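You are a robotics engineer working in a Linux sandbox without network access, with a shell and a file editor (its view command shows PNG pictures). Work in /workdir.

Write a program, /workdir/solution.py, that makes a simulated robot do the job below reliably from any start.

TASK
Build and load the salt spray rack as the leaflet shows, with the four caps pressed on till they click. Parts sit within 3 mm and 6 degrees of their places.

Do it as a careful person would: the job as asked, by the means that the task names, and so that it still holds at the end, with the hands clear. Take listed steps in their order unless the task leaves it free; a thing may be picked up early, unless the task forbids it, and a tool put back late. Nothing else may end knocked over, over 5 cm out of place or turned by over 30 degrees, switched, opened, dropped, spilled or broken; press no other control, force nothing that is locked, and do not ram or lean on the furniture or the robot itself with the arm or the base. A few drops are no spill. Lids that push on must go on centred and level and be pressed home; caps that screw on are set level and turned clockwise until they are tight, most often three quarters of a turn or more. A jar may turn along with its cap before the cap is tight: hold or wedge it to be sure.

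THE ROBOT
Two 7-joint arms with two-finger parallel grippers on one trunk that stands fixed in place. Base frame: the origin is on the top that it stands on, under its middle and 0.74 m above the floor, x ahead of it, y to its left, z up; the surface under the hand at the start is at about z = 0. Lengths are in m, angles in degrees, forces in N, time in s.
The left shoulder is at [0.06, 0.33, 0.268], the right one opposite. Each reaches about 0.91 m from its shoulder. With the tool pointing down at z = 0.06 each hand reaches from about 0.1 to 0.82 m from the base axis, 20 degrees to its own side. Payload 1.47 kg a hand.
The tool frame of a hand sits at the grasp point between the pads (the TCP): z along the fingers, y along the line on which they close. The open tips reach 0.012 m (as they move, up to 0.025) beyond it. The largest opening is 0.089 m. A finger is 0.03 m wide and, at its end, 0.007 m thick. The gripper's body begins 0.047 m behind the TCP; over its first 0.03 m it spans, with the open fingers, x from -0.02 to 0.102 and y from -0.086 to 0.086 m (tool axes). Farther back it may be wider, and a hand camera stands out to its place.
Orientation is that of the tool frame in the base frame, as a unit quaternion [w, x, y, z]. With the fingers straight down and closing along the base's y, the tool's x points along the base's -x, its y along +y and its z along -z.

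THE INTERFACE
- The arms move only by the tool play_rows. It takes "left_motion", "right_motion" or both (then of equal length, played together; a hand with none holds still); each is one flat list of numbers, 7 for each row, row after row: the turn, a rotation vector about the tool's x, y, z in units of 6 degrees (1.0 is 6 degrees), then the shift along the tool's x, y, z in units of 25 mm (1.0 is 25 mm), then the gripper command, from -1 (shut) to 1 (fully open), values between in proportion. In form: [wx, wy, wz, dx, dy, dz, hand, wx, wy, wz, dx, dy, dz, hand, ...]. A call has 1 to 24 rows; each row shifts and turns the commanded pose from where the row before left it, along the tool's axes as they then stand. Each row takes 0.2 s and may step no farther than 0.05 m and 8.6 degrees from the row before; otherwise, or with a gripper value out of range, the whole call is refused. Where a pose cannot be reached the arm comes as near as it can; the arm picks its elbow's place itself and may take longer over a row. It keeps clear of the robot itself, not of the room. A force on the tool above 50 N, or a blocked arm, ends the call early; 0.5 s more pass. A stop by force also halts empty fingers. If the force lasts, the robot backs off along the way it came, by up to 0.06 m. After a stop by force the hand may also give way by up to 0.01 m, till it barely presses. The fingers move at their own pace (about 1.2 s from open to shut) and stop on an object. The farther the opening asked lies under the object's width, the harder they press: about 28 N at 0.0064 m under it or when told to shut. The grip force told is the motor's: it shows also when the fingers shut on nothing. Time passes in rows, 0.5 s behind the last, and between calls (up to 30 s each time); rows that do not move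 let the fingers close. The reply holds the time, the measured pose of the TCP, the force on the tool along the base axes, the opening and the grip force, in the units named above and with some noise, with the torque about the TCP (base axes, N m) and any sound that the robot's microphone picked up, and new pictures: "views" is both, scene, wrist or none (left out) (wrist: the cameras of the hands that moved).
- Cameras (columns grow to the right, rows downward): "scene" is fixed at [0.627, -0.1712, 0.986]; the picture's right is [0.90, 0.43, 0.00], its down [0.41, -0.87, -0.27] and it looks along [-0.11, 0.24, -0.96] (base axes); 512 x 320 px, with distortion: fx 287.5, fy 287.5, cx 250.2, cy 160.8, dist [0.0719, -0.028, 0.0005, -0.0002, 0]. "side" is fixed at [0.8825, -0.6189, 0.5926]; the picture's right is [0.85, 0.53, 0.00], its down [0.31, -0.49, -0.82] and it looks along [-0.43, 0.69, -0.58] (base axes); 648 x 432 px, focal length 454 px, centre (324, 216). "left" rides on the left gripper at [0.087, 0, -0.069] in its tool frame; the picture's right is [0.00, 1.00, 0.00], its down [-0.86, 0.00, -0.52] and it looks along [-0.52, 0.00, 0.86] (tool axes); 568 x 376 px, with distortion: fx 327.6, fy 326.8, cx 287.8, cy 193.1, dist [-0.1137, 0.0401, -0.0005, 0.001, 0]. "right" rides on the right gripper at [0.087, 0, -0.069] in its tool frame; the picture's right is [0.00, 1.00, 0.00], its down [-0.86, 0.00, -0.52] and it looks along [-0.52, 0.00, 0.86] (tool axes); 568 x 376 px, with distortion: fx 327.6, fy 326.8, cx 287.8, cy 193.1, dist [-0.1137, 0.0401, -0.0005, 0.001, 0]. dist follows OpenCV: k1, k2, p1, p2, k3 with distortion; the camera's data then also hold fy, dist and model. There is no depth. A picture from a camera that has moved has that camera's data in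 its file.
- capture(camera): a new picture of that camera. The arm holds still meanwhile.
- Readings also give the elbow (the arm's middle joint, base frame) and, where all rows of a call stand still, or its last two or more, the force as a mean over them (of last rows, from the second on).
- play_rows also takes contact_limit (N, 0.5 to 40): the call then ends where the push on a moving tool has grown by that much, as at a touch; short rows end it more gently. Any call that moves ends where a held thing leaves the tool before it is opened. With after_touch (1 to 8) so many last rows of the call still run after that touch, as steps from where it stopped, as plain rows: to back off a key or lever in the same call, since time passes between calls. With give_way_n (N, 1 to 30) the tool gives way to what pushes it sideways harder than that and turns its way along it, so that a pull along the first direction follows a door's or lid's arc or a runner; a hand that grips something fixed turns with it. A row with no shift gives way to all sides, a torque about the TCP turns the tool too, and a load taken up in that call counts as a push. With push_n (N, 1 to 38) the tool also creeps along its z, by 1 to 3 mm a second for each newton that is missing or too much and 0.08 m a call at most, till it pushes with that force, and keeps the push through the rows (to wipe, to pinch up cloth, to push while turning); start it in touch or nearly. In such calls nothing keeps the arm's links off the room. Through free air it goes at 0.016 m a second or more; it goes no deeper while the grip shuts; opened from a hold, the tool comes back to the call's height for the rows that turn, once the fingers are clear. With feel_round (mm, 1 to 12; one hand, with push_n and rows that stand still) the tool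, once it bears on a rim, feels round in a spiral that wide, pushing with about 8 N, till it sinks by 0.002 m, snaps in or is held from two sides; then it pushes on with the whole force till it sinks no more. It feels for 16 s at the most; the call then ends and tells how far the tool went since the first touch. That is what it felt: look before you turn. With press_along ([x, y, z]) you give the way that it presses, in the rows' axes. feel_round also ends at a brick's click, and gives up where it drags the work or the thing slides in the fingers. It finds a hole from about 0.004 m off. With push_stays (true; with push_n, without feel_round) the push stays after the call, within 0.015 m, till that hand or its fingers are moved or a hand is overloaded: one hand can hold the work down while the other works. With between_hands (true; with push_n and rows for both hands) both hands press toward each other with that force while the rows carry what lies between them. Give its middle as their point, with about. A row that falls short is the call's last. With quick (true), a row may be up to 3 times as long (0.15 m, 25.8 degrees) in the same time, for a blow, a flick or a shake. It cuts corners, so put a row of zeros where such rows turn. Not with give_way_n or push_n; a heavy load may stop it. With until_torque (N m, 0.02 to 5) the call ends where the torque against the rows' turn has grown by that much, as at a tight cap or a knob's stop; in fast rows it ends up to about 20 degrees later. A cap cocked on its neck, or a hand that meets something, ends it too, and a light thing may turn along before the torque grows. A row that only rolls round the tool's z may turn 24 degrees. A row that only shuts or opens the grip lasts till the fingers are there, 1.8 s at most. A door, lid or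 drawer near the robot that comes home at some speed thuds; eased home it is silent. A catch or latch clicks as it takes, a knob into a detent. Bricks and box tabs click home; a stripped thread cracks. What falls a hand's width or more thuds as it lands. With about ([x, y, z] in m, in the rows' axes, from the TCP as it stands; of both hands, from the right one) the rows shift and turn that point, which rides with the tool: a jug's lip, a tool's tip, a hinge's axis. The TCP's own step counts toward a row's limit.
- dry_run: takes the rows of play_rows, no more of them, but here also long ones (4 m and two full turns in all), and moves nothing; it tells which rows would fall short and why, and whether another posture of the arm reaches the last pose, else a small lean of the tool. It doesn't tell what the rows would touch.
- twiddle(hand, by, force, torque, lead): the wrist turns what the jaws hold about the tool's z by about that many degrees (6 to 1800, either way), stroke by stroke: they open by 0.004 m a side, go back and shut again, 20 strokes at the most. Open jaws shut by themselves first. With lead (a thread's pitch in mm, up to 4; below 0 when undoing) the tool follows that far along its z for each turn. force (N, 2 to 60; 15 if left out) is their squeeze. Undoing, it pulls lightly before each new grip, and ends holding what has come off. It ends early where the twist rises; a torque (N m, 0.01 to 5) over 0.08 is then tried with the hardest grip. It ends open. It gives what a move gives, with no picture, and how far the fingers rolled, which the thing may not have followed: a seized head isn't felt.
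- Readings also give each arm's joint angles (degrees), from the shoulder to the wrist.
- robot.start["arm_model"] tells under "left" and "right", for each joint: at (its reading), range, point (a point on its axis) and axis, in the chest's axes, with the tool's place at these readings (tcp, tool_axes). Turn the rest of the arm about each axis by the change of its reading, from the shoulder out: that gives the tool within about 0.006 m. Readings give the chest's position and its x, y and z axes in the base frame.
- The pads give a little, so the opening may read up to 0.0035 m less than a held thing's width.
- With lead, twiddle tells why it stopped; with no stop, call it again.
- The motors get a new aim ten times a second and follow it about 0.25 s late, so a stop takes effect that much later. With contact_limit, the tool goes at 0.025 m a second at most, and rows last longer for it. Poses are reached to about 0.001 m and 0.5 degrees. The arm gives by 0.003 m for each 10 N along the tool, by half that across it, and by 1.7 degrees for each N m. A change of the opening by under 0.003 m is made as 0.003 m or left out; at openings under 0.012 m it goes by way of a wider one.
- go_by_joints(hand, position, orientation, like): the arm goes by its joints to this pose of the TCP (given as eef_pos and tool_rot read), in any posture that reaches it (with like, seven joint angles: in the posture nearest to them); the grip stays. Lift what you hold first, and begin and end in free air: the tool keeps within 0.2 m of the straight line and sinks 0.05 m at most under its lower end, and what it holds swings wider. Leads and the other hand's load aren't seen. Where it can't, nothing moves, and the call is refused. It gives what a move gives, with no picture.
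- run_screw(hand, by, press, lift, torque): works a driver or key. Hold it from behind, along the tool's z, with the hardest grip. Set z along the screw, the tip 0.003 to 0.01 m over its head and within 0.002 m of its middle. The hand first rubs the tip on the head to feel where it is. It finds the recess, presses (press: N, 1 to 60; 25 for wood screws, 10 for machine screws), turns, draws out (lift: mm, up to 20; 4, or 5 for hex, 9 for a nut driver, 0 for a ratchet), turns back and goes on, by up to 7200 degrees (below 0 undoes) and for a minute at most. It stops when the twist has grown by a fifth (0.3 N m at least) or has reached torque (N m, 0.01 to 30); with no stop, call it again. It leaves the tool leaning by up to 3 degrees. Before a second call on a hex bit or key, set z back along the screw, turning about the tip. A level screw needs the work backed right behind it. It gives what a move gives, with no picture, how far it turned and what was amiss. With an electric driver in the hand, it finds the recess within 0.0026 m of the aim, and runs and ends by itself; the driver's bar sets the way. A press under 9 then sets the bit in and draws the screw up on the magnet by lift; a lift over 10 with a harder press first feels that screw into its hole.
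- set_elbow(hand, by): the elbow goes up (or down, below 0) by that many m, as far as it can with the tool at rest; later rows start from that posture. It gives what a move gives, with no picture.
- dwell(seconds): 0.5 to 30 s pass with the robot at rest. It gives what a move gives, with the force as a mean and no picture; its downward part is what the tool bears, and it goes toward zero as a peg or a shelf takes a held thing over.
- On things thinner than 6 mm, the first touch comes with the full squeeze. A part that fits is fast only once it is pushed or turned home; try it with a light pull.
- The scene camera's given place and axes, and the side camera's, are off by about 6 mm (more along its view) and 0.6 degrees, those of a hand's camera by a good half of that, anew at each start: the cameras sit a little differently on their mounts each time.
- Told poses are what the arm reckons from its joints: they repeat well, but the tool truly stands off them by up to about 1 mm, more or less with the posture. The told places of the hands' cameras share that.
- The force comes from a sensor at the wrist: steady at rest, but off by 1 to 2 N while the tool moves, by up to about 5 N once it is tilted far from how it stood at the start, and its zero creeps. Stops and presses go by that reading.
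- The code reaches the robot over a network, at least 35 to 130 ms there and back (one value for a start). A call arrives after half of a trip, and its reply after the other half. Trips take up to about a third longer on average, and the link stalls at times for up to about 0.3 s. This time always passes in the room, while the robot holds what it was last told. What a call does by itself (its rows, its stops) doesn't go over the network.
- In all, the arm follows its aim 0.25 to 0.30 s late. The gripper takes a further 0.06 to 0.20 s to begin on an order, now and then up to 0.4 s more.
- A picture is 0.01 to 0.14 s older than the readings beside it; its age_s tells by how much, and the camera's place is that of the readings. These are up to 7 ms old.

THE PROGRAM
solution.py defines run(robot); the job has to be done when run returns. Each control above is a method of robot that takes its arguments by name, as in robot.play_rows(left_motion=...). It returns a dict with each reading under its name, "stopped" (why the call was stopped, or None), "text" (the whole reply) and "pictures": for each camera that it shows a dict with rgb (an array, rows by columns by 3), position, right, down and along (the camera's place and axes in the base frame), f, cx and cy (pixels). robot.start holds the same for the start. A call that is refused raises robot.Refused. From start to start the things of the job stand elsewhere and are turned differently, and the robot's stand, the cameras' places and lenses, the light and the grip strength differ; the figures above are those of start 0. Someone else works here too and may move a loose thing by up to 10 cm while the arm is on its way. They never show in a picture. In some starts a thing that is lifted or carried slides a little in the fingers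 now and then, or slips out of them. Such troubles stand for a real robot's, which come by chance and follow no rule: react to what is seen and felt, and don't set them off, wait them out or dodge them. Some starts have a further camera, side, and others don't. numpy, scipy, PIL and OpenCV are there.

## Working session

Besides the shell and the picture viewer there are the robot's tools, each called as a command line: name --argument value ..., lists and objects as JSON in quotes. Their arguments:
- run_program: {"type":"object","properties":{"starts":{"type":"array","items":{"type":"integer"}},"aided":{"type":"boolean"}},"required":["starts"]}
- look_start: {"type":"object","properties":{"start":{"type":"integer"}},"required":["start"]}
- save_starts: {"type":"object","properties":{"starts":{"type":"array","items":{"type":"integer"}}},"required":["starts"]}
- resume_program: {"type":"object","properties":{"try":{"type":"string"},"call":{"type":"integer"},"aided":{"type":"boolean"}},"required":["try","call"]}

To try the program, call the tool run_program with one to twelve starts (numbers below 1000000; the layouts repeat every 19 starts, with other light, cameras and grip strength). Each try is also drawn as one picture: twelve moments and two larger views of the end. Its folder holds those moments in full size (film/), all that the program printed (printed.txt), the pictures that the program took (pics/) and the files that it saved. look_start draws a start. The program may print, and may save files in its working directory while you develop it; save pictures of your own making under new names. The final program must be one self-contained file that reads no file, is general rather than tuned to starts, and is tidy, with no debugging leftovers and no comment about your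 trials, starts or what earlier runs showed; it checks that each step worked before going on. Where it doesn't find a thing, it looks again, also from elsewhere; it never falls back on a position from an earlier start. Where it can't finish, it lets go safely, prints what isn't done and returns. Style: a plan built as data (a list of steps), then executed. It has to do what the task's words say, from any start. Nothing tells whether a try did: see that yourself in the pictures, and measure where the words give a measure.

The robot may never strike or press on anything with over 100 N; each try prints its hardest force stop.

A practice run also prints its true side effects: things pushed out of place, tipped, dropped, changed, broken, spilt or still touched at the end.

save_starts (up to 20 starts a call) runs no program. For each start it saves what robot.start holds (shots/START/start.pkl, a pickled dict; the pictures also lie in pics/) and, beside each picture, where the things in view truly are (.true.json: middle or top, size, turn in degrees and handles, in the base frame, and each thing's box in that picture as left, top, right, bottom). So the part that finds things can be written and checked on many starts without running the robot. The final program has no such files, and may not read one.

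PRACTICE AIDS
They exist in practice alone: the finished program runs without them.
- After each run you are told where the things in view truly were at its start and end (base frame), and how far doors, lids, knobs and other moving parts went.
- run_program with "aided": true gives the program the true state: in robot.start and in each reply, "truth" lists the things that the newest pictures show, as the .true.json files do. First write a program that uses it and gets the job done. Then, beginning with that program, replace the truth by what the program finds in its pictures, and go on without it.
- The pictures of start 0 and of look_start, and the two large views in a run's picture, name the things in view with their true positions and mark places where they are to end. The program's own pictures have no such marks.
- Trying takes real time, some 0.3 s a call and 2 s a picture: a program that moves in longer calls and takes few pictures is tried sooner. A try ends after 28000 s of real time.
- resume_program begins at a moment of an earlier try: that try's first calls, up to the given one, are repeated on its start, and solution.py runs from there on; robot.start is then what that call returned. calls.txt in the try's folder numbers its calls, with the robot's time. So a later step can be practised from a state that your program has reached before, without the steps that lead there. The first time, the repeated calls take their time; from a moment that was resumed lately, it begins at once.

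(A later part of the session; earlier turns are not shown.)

```bash
cd /workdir && cat src/f_job.py
```

```text
# -------------------------------------------------------- moving and looking

SWEEP = [(0.28, 0.25, 180), (0.47, 0.30, 180), (0.47, 0.33, -90), (0.47, 0.28, 90), (0.50, 0.02, 90)]
LEVEL = (4, 4, 0.4, 0.2, 0.2, 4)
FINGER_GREY = (1.045, 1.0, 0.955)


class Scout:
    """Takes the hands about the bench without touching anything, and finds out where things are."""

    def __init__(self, robot):
        readings = dict(robot.start)
        self.arms = [Arm(robot, name, readings) for name in ("right", "left")]
        self.bench = Bench()
        self.active = self.arms[0]
        self.looks = []         # each spot that was looked at, with the line of sight

    def partner(self, arm):
        return self.arms[arm is self.arms[0]]

    def raised(self, arm, tool, height):
        """The pose lifted till hand and load are above that height, and drawn in if that is out of reach."""
        corners = vertices_of(HAND + fingers(arm.asked))
        if arm.held:
            corners = np.vstack([corners, apply(arm.held.pose, arm.held.kind.vertices)])
        tool = shift(z=max(height - apply(tool, corners)[:, 2].min(), 0)) @ tool
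        while arm.joints(tool)[3] < 0.012 and tool[0, 3] > 0.3:
            tool = pose(-0.005 * arm.outward(tool[:3, 3], tool[:3, 2])) @ tool
        return tool

    def travel(self, arm, goal, alone=True):
        """Goes up, across and down to a pose by the lowest way that is clear. Tells whether there is one."""
        other = self.partner(arm)
        if alone:
            self.park(other)
            self.active = arm
        arm.at = arm.measured
        cloud = np.vstack([self.bench.cloud(), apply(other.at, HAND_SKIN)])
        opening = arm.opening if arm.held else arm.asked

        def clear(start, end, room):
            return all(self.bench.room(arm, tool, opening, cloud, arm.held) > room for tool in arm.path(start, end, 0.025))

        for height in (0.13, 0.17, 0.22, 0.29):
            start, end = self.raised(arm, arm.at, height), self.raised(arm, goal, height)
            across = (end - start)[:3, 3] * (1, 1, 0)
            slanted = pose(unit(across) * min(start[2, 3] - arm.at[2, 3], norm(across) / 2)) @ start
            if arm.held and arm.reaches(slanted) and clear(arm.at, slanted, 0.008):
                start = slanted
            if not (clear(start, end, 0.012) and clear(end, goal, 0.002)):
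                continue
            stops = [arm.at, start, end, goal]
            legs = [arm.path(a, b) for a, b in zip(stops, stops[1:]) if norm(a - b) > 0.002]
            if legs and not arm.can_follow(sum(legs, [])):
                continue
            for leg in legs:
                if not arm.play(leg):
                    raise Trouble(f"the {arm.name} arm was stopped on its way")
            arm.raise_elbow()
            return True
        return False

    def park(self, arm):
        if norm(arm.at - arm.home) > 0.05:
            if not self.travel(arm, arm.home, alone=False):
                arm.move(self.raised(arm, arm.at, 0.3))
                arm.move(arm.home)

    def look(self, target, away, subject=None, along=np.zeros(3)):
        """A picture of a spot from a new side on which it shows well, if need be along some axis."""
        obstacles = cKDTree(self.bench.cloud(*[subject] if subject else []))
        earlier = [ray for spot, ray in self.looks[::-1] if norm(spot - target) < 0.01]
        cloud, options = self.bench.cloud(), []
        for arm, heading, lean, farther in product(self.arms, range(0, 360, 20), (0, 15, 30), (0, 0.07)):
            tool = arm.viewpoint(target, heading, away + farther, lean)
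            if not arm.held and arm.reaches(tool):
                ray = apply(tool, arm.mount[:3, 3]) - target
                hidden = ramp(obstacles.query(np.linspace(target, target + ray, 16)[2:])[0].min(), 0.022, 0.005)
                stale = sum(weight * ramp(angle(ray, old), 42, 10) for weight, old in zip((2, 2, 0.7, 0.5, 0.3, 0.3), earlier))
                cost = stale + 2 * hidden - 6 * abs(unit(ray) @ along) + lean / 50 + 10 * farther + arm.strain(tool) / 2
                cost += abs(arm.twist(tool) - arm.twist(arm.at)) / 500 + 0.4 * (arm is not self.active)
                options.append((cost + norm(target - arm.shoulder) * 3, arm, tool, ray))
        for _, arm, tool, ray in sorted(options, key=lambda option: option[0]):
            if self.bench.room(arm, tool, WIDEST, cloud) > 0.015:
                arm.asked = WIDEST
                if self.travel(arm, tool):
                    self.looks.append((target, ray))
                    return arm.look()
        raise Trouble("no place to look from")

    def look_around(self, target, away, count, subject=None):
        return [self.look(target, away, subject) for _ in range(count)]

    def sweep(self, offset=0.0):
        """Pictures of the whole bench from high up."""
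        views = []
        for arm in self.arms:
            for x, y, heading in SWEEP:
                target = np.array((x + offset, y * arm.side, 0))
                arm.asked = WIDEST
                if self.travel(arm, arm.viewpoint(target, -heading * arm.side + 600 * offset, 0.48)):
                    views.append(arm.look())
        return views

    def find_fixture(self, kind, views, area, support):
        """The base, the leaflet or the nearer of the rails that are built in."""
        sites = search(kind, kind.rests, views, lambda spacing: lattice(area, spacing, support).reshape(-1, 3), 3)
        ranks = {Thing(kind, where): rank for rank, ways in enumerate(sites) for _, where in ways}
        for thing in ranks:
            fit([thing], views, (10, 10, 0.4, 0.3, 0.3, 6), (12, 10, 8, 6, 5, 4, 3, 3))
        best = max(ranks, key=lambda thing: thing.score - 0.04 * ranks[thing] - 5 * (kind is RAIL) * thing.position[0], default=None)
        if not best or best.score < 0.2:
            raise Trouble(f"the {kind.name} is not in sight")
        if kind is not LEAFLET and best.pose[0, 0] < 0:
            best.pose = best.pose @ turn(Z, 180)
        return best

    def find_rack(self):
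        """Looks whether the base, with all that is on it, still stands where it did, and follows it if not."""
        bench = self.bench
        views = self.look_around(bench.base.position + 0.04 * Z, 0.31, 3)
        landmark = bench.built.get(next(step for step in PLAN if step.kind is RAIL), bench.base)
        seen = bench.track(landmark, views, LEVEL)
        if seen.score < 0.45:
            for view in views:
                view.allow_for([])
            with suppress(Trouble):
                found = self.find_fixture(landmark.kind, views, around(seen.position, 0.12), landmark.foot)
                seen = found if found.score > seen.score + 0.15 else seen
        if seen.score > 0.35:
            bench.carry_rack(seen.pose @ inv(landmark.pose))
        return views

    def calibrate(self, arm, far_views):
        """Finds how a hand's camera sits on its mount, by looking at the base from three sides."""
        base, views = self.bench.base, [view for view in far_views if view.camera is arm.camera]
        for heading in (90, 180, 270)[::int(arm.side)]:
            if self.travel(arm, arm.viewpoint(base.position + 0.02 * X, heading, 0.28)):
                views.append(arm.look())
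        seen = [Thing(BASE, levelled(base.pose, BASE_MIDDLE))] + [Thing(RAIL, rail.pose) for rail in self.bench.loose]
        fit(seen, views, [(10, 10, 0.02, 0.02, 0.02, 5)] + [LOOSE] * len(self.bench.loose), (14, 12, 10, 8, 6, 4, 3, 2, 2, 2), camera=arm.camera)
        if seen[0].score < 0.55:
            arm.camera.error[:] = 0
            raise Trouble(f"the {arm.name} camera does not agree with the base")
        base.pose = seen[0].pose
        return views

    def balance_colours(self, views):
        """Sets each camera's gains so that the base shows as a plain grey; till that is found, by the fingers."""
        def greys(view):
            if not self.bench.base:
                return view.raw[cv2.erode(np.uint8(view.bare > 0), np.ones((25, 25)), borderValue=0) > 0] / FINGER_GREY
            spots = apply(self.bench.base.pose, lattice(((-0.03, -0.07), (0.04, 0.07)), 0.02, 0.012).reshape(-1, 3))
            return view.lookup(view.raw, view.project(spots[view.sees(spots)]))

        for arm in self.arms:
            samples = np.vstack([np.zeros((0, 3))] + [greys(view) for view in views if view.camera is arm.camera])
            if len(samples):
                gains = np.float32(1 / np.median(samples, axis=0))
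                arm.camera.gains = gains / gains.mean()
        for view in views:
            view.update()

    def survey(self, offset):
        """Finds everything on the bench."""
        bench = self.bench
        views = self.sweep(offset)
        bench.base, bench.loose = None, []
        self.balance_colours(views)
        bench.base = self.find_fixture(BASE, views, ((0.25, -0.45), (0.72, 0.45)), MAT_TOP)
        self.balance_colours(views)
        bench.leaflet = self.find_fixture(LEAFLET, views, ((0.10, -0.35), (0.50, 0.35)), 0)
        bench.chart_mat(views)
        bench.adopt(RAIL, views)
        views = [view for arm in self.arms[::-1] for view in self.calibrate(arm, views)]
        self.balance_colours(views)
        bench.leaflet.pose = bench.track(bench.leaflet, views, (10, 10, 0.4, 0.3, 1, 6)).pose
        bench.loose = []
        for kind in (RAIL, POST, YELLOW_BOLT, BLACK_BOLT, CAP, COUPON):
            bench.adopt(kind, views)
        bench.chart_mat(views)

    def scans(self, near):
        """Sets of pictures, each with the area that it shows: around a spot first, then all over the bench."""
        for away, reach in ((0.30, 0.14), (0.40, 0.22)):
            yield self.look_around(near * (1, 1, 0), away, 3), around(near, reach)
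        yield self.sweep(0.02), BENCH
        for spot in (self.bench.mat.position + y * Y for y in (0, -0.26, 0.26)):
            yield self.look_around(spot, 0.34, 4), around(spot, 0.2)

    def hunt(self, kind, near):
        """Finds a missing part. What only faintly looks like it gets a look from close by."""
        bench, checked = self.bench, []
        if bench.missing(kind) <= 0:
            return
        for views, area in self.scans(near):
            for thing in bench.likenesses(kind, views, area, 4, fallen=area is not BENCH)[:3]:
                if thing.score > 0.15 and not any(map(thing.overlaps, checked)):
                    thing.fallen = True
                    with suppress(Trouble):
                        self.examine(thing)
                        return bench.loose.append(thing)
                    checked.append(thing)
        raise DeadEnd(f"a {kind.name} is nowhere to be seen")

    def examine(self, thing):
        """Finds a loose part's exact pose from close by."""
        bench, kind = self.bench, thing.kind
        top = thing.position + (0.03 * thing.axis if kind is COUPON else 0)
        views = self.look_around(top, 0.27 if kind is RAIL else 0.20, 2, thing)
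        for last in (False, True):
            found = bench.recognise(thing, views)
            if last or found and found.score > 0.6:
                break
            views.append(self.look(top, 0.22, thing))
        if not found:
            raise Lost(thing)
        if kind is CAP:
            found = righted(found, views)
        thing.pose, thing.score, thing.looks = found.pose, found.score, found.looks
```

```bash
cd /workdir && head -c 29000 src/g_build.py
```

```text
# ------------------------------------------------------------------ building

HOVER = 0.036
PRESS_IN_GRASP, PRESS_WITH_TIPS = 17, 42      # N
SLOT_TRIES = [(0,), (0, -0.0012, 0.0012, -0.0024, 0.0024), (0, -0.0036, 0.0036, -0.0048, 0.0048)]


@dataclass
class Pick:
    """A way to take a loose part."""
    cost: float = np.inf
    arm: Arm = None
    grasp: Grasp = None
    opening: float = 0.0
    way: np.ndarray = None      # the direction from which the fingers come, and in which they leave


class Builder(Scout):
    """Takes the parts and builds them in."""

    def __init__(self, robot):
        super().__init__(robot)
        self.blocked = []       # tool poses at which a grasp came to nothing
        self.pressed = set()    # steps whose caps have been pressed home

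    @property
    def undone(self):
        return [step for step in PLAN if step not in self.bench.built or step.kind is CAP and step not in self.pressed]

    def placings(self, arm, step, held):
        """The turns of a part about its axis in which this arm can put it in."""
        seat, lift = self.bench.seat(step), shift(z=step.kind.depth + HOVER)
        turns = [turn(Z, spin) for spin in range(0, 360, step.kind.period)]
        return [spin for spin in turns if arm.reaches(seat @ spin @ inv(held)) and arm.reaches(lift @ seat @ spin @ inv(held))]

    def can_build(self, arm, step, grasp):
        straight = abs(grasp.lean) < 15 or step.kind is not CAP
        return grasp.role == "top" and straight and bool(self.placings(arm, step, inv(grasp.pose)))

    def tightness(self, arm, tool, opening, way, cloud):
        """The cost of bringing the open fingers to a pose by some way; infinite if more than their tips may brush something."""
        over, rooms = self.bench.tips_over_floor(tool, opening), []
        for back, least in ((0 * way, -0.003), (0.03 * way, 0.003), (0.07 * way, 0.003), (0.07 * way + 0.04 * Z, 0.003)):
            if over < -0.002 or (room := self.bench.room(arm, pose(back) @ tool, opening, cloud)) < least:
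                return np.inf
            rooms.append(room)
        return 1.5 * ramp(min(rooms), 0.012, 0) + 5 * ramp(min(rooms), 0.001, -0.003) + 3 * ramp(over, 0, -0.002)

    def approaches(self, thing, grasp, cloud):
        """The ways by which the fingers can come to a hold and take the part out: from above or, if they slant, from the side."""
        tool, skin = thing.pose @ grasp.pose, apply(thing.pose, thing.kind.skin[:200])
        closing, backward = tool[:3, 1], -tool[:3, 2] * (1, 1, 0)
        if distance(HAND + fingers(grasp.width + 0.004), apply(inv(tool), skin)).min() > -0.001:
            for way, cost in [(Z, 0)] + [(unit(backward) + 0.3 * Z, 1.5)] * (norm(backward) > 0.35):
                way = unit(way - closing * (way @ closing))
                if all(thing.distance(cloud - back * way).min() > -0.003 for back in (0.015, 0.03, 0.05, 0.07)):
                    yield way, cost

    def choose_pick(self, thing):
        """The best way to take a part; its cost is infinite if there is none."""
        cloud, step, options, best = self.bench.cloud(thing), self.bench.next_step(thing.kind), [], Pick()
        cloud = np.vstack([cloud[norm(cloud - thing.position, axis=1) < 0.3], -Z])
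        close = cloud[thing.distance(cloud) < max(0.075, thing.distance(cloud).min() + 0.001)]
        tools = thing.pose @ np.array([grasp.pose for grasp in thing.kind.grasps])
        for grasp, tool, tilt in zip(thing.kind.grasps, tools, angle(tools[:, :3, 2], -Z)):
            if tilt < 62:
                cost = {"top": 0, "foot": 3, "spare": 6}[grasp.role] + grasp.cost + tilt / 25 + 2 * (tilt > 50)
                cost += 2 * sum(norm(tool[:3, 3] - bad[:3, 3]) < 0.02 and abs(tool[:3, 1] @ bad[:3, 1]) > 0.8 for bad in self.blocked)
                options += [(cost + norm(tool[:3, 3] - arm.shoulder) + 0.1 * (arm is not self.active), arm, grasp, tool)
                            for arm in self.arms]
        for cost, arm, grasp, tool in sorted(options, key=lambda option: option[0]):
            if cost < best.cost and arm.reaches(tool) and arm.reaches(shift(z=0.04) @ tool):
                cost += arm.strain(tool) + 2 * (grasp.role == "top" and not self.can_build(arm, step, grasp))
                for (way, detour), (spare, narrow) in product(self.approaches(thing, grasp, close), ((0.016, 0), (0.008, 0.6))):
                    if (total := cost + detour + narrow) < best.cost:
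                        total += self.tightness(arm, tool, grasp.width + spare, way, cloud)
                        best = min(best, Pick(total, arm, grasp, grasp.width + spare, way), key=lambda pick: pick.cost)
        return best

    def see_held(self, arm, view, slack):
        """Corrects where the held part is taken to be in the hand."""
        seen = self.bench.track(Thing(arm.held.kind, view.tool @ arm.held.pose), [view], slack, frame=view.tool)
        if seen.score > 0.4:
            arm.held.pose = inv(view.tool) @ seen.pose
        return seen

    def close_on(self, arm, thing, grasp):
        """Shuts the fingers on a part. Tells whether they have it."""
        arm.shut()
        if abs(arm.opening - grasp.width) > min(0.004, grasp.width * 0.6):
            return False
        off = difference(arm.measured, thing.pose @ grasp.pose)
        arm.held = Thing(thing.kind, nudged(np.eye(4), off * (1, 0, 1, 0, 1, 0)) @ inv(grasp.pose))
        arm.grasp = grasp
        arm.rested = np.eye(4) if grasp.role == "top" else pose(rotation=thing.pose[:3, :3])
        return True

    def take(self, thing):
        """Picks a loose part up and gives the arm that has it."""
        pick = self.choose_pick(thing)
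        arm, grasp, way = pick.arm, pick.grasp, pick.way
        if not arm:
            raise DeadEnd(f"there is no room to take the {thing.kind.name}")
        tool, from_above = thing.pose @ grasp.pose, way[2] > 0.6
        back = pose(way * (thing.top + 0.022 + finger_reach(pick.opening) - tool[2, 3] if from_above else 0.07))
        arm.asked = pick.opening
        if not self.travel(arm, back @ tool):
            self.blocked.append(tool)
            raise Trouble(f"there is no way to the {thing.kind.name}")
        view = arm.look()
        seen = self.bench.track(thing, [view], LEVEL)
        if view.sees(apply(thing.pose, thing.kind.skin)).mean() > 0.3:
            if seen.score < 0.35 or norm(seen.position - thing.position) > 0.004:
                raise Trouble(f"the {thing.kind.name} has moved")
            thing.pose = seen.pose
        tool = thing.pose @ grasp.pose
        arm.hone(back @ tool)
        arm.move(tool, contact_limit=4)
        arrived = (arm.measured - tool)[:3, 3] @ way < 0.0025
        if arrived and thing.kind is COUPON and grasp.role != "top":
            arm.move(shift(z=-0.003) @ tool)        # unless the tips bear on the support, they ride up on so flat a thing
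        if not (arrived and self.close_on(arm, thing, grasp)):
            arm.open(pick.opening)
            arm.move(back @ tool)
            self.blocked.append(tool)
            raise Trouble(f"the fingers did not get hold of the {thing.kind.name}")
        self.bench.loose.remove(thing)
        arm.move((pose(0.018 * way) if from_above else back) @ arm.at, 0.01)
        return arm

    def let_go(self, arm):
        """Opens the fingers just enough and draws them off upward. Gives the part as it was left."""
        thing = arm.load
        arm.open(arm.grasp.width + 0.011)
        arm.move(shift(z=max(thing.top + 0.045 + finger_reach(arm.asked) - arm.at[2, 3], 0.02)) @ arm.at, 0.02)
        return thing

    def set_down(self, arm):
        """Puts the held part on a bare place of the board, where it can be taken up again well."""
        bench, kind = self.bench, arm.held.kind
        resting, cloud, options = shift(z=-Thing(kind, arm.rested).foot) @ arm.rested, bench.cloud(), []
        for spot, yaw in product(bench.free_spots(self.arms)[::2], range(0, 360, 45)):
            thing = Thing(kind, pose(spot) @ turn(Z, yaw) @ resting)
            tool = thing.pose @ inv(arm.held.pose)
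            if arm.reaches(tool) and bench.room(arm, tool, arm.grasp.width + 0.016, cloud, arm.held) > 0.01:
                options.append((self.choose_pick(thing).cost + arm.strain(tool), tool))
            if len(options) == 16:
                break
        for _, tool in sorted(options, key=lambda option: option[0]):
            if self.travel(arm, shift(z=0.015) @ tool):
                arm.move(shift(z=-0.008) @ tool, 0.0025, contact_limit=3)
                return bench.loose.append(self.let_go(arm))
        raise Trouble("there is no bare place on the board")

    def second_holds(self, giver, step):
        """The holds on a held part's top that leave room for the giving hand, each with its cost."""
        taker, kind = self.partner(giver), giver.held.kind
        holds, leaning = ([grasp for grasp in kind.grasps if grasp.role == "top" and abs(grasp.lean) == lean] for lean in (0, 12))
        if kind is not CAP and not any(self.can_build(taker, step, grasp) for grasp in holds):
            holds = [grasp for grasp in leaning if self.can_build(taker, step, grasp)] or holds
        tips = FINGER_SKIN + (giver.opening - 0.022) / 2 * Y * np.sign(FINGER_SKIN)
        hand = apply(inv(giver.held.pose), np.vstack([HAND_SKIN, tips]))
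        for grasp in holds:
            gap = distance(HAND + fingers(grasp.width) + fingers(grasp.width + 0.012), apply(inv(grasp.pose), hand)).min()
            if gap > 0:
                yield grasp, grasp.cost + ramp(gap, 0.008, 0) + 1.5 * ramp(gap, 0.002, 0)

    def meetings(self, giver, step):
        """Poses in which a part can change hands, as (giver's pose, taker's grasp), the best first."""
        taker, cloud, holds = self.partner(giver), self.bench.cloud(), list(self.second_holds(giver, step))
        for spot, height in product(self.bench.free_spots(self.arms)[::8][:3], (0.17, 0.21, 0.26)):
            options = []
            for tilt, twist in product((45, 65, 90), range(-135, 136, 15)):
                tool = giver.untwisted(spot + height * Z, apply(turn(X, -tilt * giver.side), -Z)) @ turn(Z, twist)
                for grasp, cost in holds:
                    other = tool @ giver.held.pose @ grasp.pose
                    if other[2, 2] < 0.1 and other[1, 2] * giver.side > 0.3 and giver.reaches(tool) and taker.reaches(other):
                        cost += giver.strain(tool) + taker.strain(other) + abs(other[0, 2]) + abs(other[2, 2] - tool[2, 2])
                        options.append((cost, tool, other, grasp))
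            for _, tool, other, grasp in sorted(options, key=lambda option: option[0])[:12]:
                if min(self.bench.room(giver, tool, 0.03, cloud, giver.held), self.bench.room(taker, other, 0.04, cloud)) > 0.02:
                    yield tool, grasp

    def hand_over(self, giver, step):
        """Has the other hand take the part by its top, and gives that arm."""
        taker, back = self.partner(giver), shift(z=-0.045)
        for tool, grasp in islice(self.meetings(giver, step), 6):
            taker.asked = grasp.width + 0.012
            if self.travel(giver, tool) and self.travel(taker, giver.load.pose @ grasp.pose @ back, alone=False):
                break
        else:
            raise Trouble("the hands find no place to meet")
        self.see_held(giver, giver.look(), (0.7, 0.5, 2, 0.3, 3, 0.3))
        view, thing = taker.look(), giver.load
        view.allow_for([Thing(Kind("fingers", ANY, fingers(giver.opening)[:4]), giver.measured)])
        seen = Thing(thing.kind, thing.pose)
        fit([seen], [view], (2, 2, 0.7, 1, 1, 1), (7, 5, 4, 3, 2, 2), view.tool)
        thing = seen if seen.score > 0.5 else thing
        taker.hone(thing.pose @ grasp.pose @ shift(z=-0.03))
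        if not taker.move(thing.pose @ grasp.pose, contact_limit=3):
            taker.move(taker.at @ shift(z=-0.001))
        if not self.close_on(taker, thing, grasp):
            taker.open(grasp.width + 0.012)
            taker.move(taker.at @ back)
            raise Trouble(f"the {taker.name} hand did not get hold of the {thing.kind.name}")
        giver.open(giver.grasp.width + 0.014)
        giver.move(giver.at @ shift(z=-0.07), 0.02)
        self.park(giver)
        return taker

    def aim(self, arm, step):
        """Looks at the part in the hand and at what is to take it. Tells whether that was found."""
        bench, view = self.bench, arm.look()
        held = self.see_held(arm, view, (0.3, 0.5, 3, 0.3, 2, 0.3))
        seat = bench.seat(step)
        socket = Thing(step.kind.socket, seat)
        view.allow_for(bench.things + [held])
        fit([socket], [view], (3, 3, 0.2, 0.1, 0.1, 0.5), (10, 8, 6, 4, 3, 2, 2))
        if socket.score > 0.5:
            bench.carry_rack(socket.pose @ inv(seat))
        return socket.score > 0.5

    def press(self, arm, most):
        """Pushes down in steps, keeping the yielding arm over the spot, till there is a click or that much force."""
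        spot, idle, clicks = arm.measured, arm.read("ft_force")[2], arm.clicks
        while arm.clicks == clicks and arm.at[2, 3] > spot[2, 3] - 0.05:
            missing, now = most - abs(arm.read("ft_force")[2] - idle), arm.measured
            nudge = (spot - now)[:3, 3] * (1, 1, 0) - Z * np.clip(missing * 0.0005, 0.001, 0.003)
            if missing < 1.5 or not arm.move(pose(arm.at[:3, 3] + nudge, spot[:3, :3] @ now[:3, :3].T @ arm.at[:3, :3])):
                break
        arm.move(shift(z=0.001) @ arm.measured, 0.01)

    def hover(self, arm, step):
        """Brings the held part over its place, or a rail beside it so as to see the posts. Gives the part's turn."""
        seat, cloud = self.bench.seat(step), self.bench.cloud()

        def cost(spin):
            tool = seat @ shift(z=0.006) @ spin @ inv(arm.held.pose)
            facing = unit((seat[:3, 3] - self.bench.base.position) * (1, 1, 0)) @ tool[:3, 0]
            return arm.strain(tool) + 3 * ramp(self.bench.room(arm, tool, arm.grasp.width + 0.011, cloud), 0.012, -0.004) - 0.3 * facing

        for spin in sorted(self.placings(arm, step, arm.held.pose), key=cost)[:4]:
            tool = seat @ shift(z=step.kind.depth + HOVER) @ spin @ inv(arm.held.pose)
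            if self.travel(arm, shift(x=0.06) @ tool @ shift(x=0.05) if step.kind is RAIL else tool):
                return spin
        raise Trouble("there is no way to the place")

    def lower(self, arm, step):
        """Lowers the held part till it bears on something. Tells whether it is in its socket then."""
        kind, level = step.kind, self.bench.seat(step)[2, 3]
        arm.move(shift(z=level - arm.load.position[2] - 0.006) @ arm.at, 0.0025, contact_limit=3 if kind is COUPON else 6)
        if kind is CAP:
            self.press(arm, PRESS_IN_GRASP)
        return arm.load.position[2] - level < kind.depth - 0.006

    def feel_in(self, arm, step, spin, offset):
        """Tries the held part in its socket, and feels round for that if need be. Tells whether it went in."""
        def tool(lift):
            return self.bench.seat(step) @ shift(0, offset, step.kind.depth + lift) @ spin @ inv(arm.held.pose)

        if norm((arm.at - tool(0))[:2, 3]) > 0.01:
            arm.move(tool(HOVER), 0.03)
        if arm.move(tool(0.005), contact_limit=6):
            arm.hone(tool(0.005))
            if self.lower(arm, step):
                return True
            if step.kind is not COUPON:
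                arm.feel_round()
                if self.lower(arm, step):
                    return True
        arm.move(shift(z=0.008) @ arm.at)
        return False

    def insert(self, arm, step):
        """Feels the held part into its place, with a fresh look after each round of tries. Tells whether it went in."""
        for offsets in SLOT_TRIES:
            spin = self.hover(arm, step)
            if not self.aim(arm, step):
                self.find_rack()
                spin = self.hover(arm, step)
                self.aim(arm, step)
            if any(self.feel_in(arm, step, spin, offset) for offset in (offsets if step.kind is COUPON else (0,))):
                return True
        return False

    def press_home(self, step):
        """Presses a cap that sits on its post with the tips of the shut fingers, twice if it doesn't click at once."""
        cloud, top = self.bench.cloud(), self.bench.seat(step)[:3, 3] + (0.0085 + finger_reach(0)) * Z
        options = [(arm, pose(top) @ turn(Z, yaw) @ POINTING_DOWN) for arm in self.arms for yaw in range(0, 360, 15)]
        options.sort(key=lambda option: option[0].strain(option[1]) + norm(option[0].at - option[1]) / 4 + (option[0] is not self.active))
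        for arm, tool in options:
            above = shift(z=0.016) @ tool
            if arm.reaches(tool) and self.bench.room(arm, above, 0, cloud) > 0.01 and self.travel(arm, shift(z=0.02) @ above):
                break
        else:
            raise Trouble("there is no way to press the cap")
        arm.open(0)
        clicks = arm.clicks
        for _ in range(2):
            if arm.clicks == clicks:
                arm.hone(above)
                arm.move(shift(z=-0.006) @ tool, 0.0025, contact_limit=5)
                self.press(arm, PRESS_WITH_TIPS)
        self.pressed.add(step)
        arm.move(shift(z=0.045) @ tool)
        arm.open(0.035)
        self.verify(step, [arm.look()])

    def sight(self, step, views):
        """The part of a step as the views show it in or over its seat, and how far it is from having sunk in."""
        kind, seat, tries = step.kind, self.bench.seat(step), []
        for view in views:
            view.allow_for(self.bench.others(self.bench.built.get(step)))
        foot = shift(z=kind.vertices[:, 2].min())
        lifts = np.arange(0, kind.depth + 0.003, 0.005) if len(views) > 1 else (0,)
        for lift, lean in product(lifts, (0, -3.5, 3.5) if kind is COUPON else (0,)):
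            tries.append(Thing(kind, shift(z=lift) @ seat @ foot @ turn(Y, lean) @ inv(foot)))
            fit(tries[-1:], views, (1.5, 1.5, 2, 1, 1, 3) if len(views) > 1 else (1.5, 1.5, 0.5, 0.5, 0.5, 3))
        seen = max(tries, key=lambda thing: thing.score - 10 * abs(thing.position[2] - seat[2, 3]))
        off = seen.position - seat[:3, 3]
        return seen, max(abs(off[2]) * (0.6 if kind is COUPON else 1), norm(off[:2]) * 0.6, angle(seen.axis, Z) * 0.0005)

    def verify(self, step, views):
        """Books a step as done if its part is seen in its seat, from close by if these views leave a doubt."""
        bench = self.bench
        for doubts in range(3):
            seen, off = self.sight(step, views)
            if doubts == 2 or seen.score > 0.55 and off < (0.0025 if len(views) > 1 else 0.0015):
                break
            if doubts:
                self.find_rack()
            views = self.look_around(bench.seat(step)[:3, 3], 0.20, 2 + doubts, bench.built.get(step))
        bench.built.pop(step, None)
        if seen.score < 0.35 or off > 0.003:
            self.pressed.discard(step)
        if seen.score > 0.35 and (off < 0.003 or step.kind is CAP and angle(seen.axis, Z) < 8):
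            bench.built[step] = Thing(step.kind, bench.seat(step))
        elif seen.score > 0.5:
            bench.loose.append(replace(seen, fallen=True))
        else:
            self.hunt(step.kind, seen.position)

    def inspect(self):
        """Checks that all that was built in is still in place."""
        views = self.find_rack()
        for step in list(self.bench.built):
            covered = step.kind is POST and any(s.kind is RAIL and s.place[0] == step.place[0] for s in self.bench.built)
            if not covered:
                self.verify(step, views)

    def attempt(self, step):
        """Brings a part nearer to its place, or into it."""
        if step in self.bench.built:
            return self.press_home(step)
        parts = self.bench.in_the_way(step) or [thing for thing in self.bench.loose if thing.kind is step.kind]
        if not parts:
            return self.verify(step, [])
        thing = min(parts, key=lambda thing: self.choose_pick(thing).cost - thing.score / 2 - 8 * self.bench.by_the_rack(thing))
        self.examine(thing)
        arm = self.take(thing)
        if thing.kind is not step.kind:
            return self.set_down(arm)
        if arm.grasp.role == "foot":
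            arm = self.hand_over(arm, step)
            if step.kind is CAP:
                return self.set_down(arm)
        if not self.can_build(arm, step, arm.grasp):
            return self.set_down(arm)
        clicks = arm.clicks
        if not self.insert(arm, step):
            self.set_down(arm)
            self.inspect()
            return self.verify(step, [])
        self.let_go(arm)
        if arm.clicks > clicks:
            self.pressed.add(step)
        return self.verify(step, [] if step.kind is COUPON else [arm.look()])

    def mend(self, trouble):
        """Brings the hands and what is known back into order after something went wrong."""
        if isinstance(trouble, Lost):
            self.bench.loose.remove(trouble.thing)
            self.hunt(trouble.thing.kind, trouble.thing.position)
        for arm in self.arms:
            if arm.held and isinstance(trouble, Dropped):
                kind, spot = arm.held.kind, arm.load.position
                arm.open(max(arm.grasp.width + 0.011, 0.03))
                step = self.bench.next_step(kind)
                if norm((spot - self.bench.seat(step)[:3, 3])[:2]) < 0.01:
                    self.verify(step, [])
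                self.hunt(kind, spot)
                if self.bench.built:
                    self.inspect()
            elif arm.held:
                self.set_down(arm)

    def advance(self):
        """Works on the first step that is not done. Tells whether all are, and a last look agrees."""
        if self.undone:
            self.attempt(self.undone[0])
            return False
        self.inspect()
        return not self.undone

    def persist(self, action, tries):
        """Repeats an action, mending what goes wrong, till it returns True. If it gets no farther, gives the reason."""
        trouble, reason, spent = None, "it would not go into place", Counter()
        while spent[len(self.undone)] < tries:
            spent[len(self.undone)] += 1
            try:
                pending, trouble = trouble, None
                if pending:
                    self.mend(pending)
                if action():
                    return None
            except (Trouble, self.arms[0].robot.Refused) as error:
                trouble = reason = error
                spent[len(self.undone)] += 3 * isinstance(error, DeadEnd)
        return reason


def run(robot):
    builder, offsets = Builder(robot), iter((0, 0.02, -0.03))
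    reason = builder.persist(lambda: builder.survey(next(offsets)) or True, 3) or builder.persist(builder.advance, 12)
    builder.persist(lambda: builder.mend(None) or True, 2)
    for arm in builder.arms:
        builder.park(arm)
    undone = "; ".join(step.text for step in builder.undone)
    print(f"Not done ({reason}): {undone}" if undone else "The rack is built and loaded.")
```

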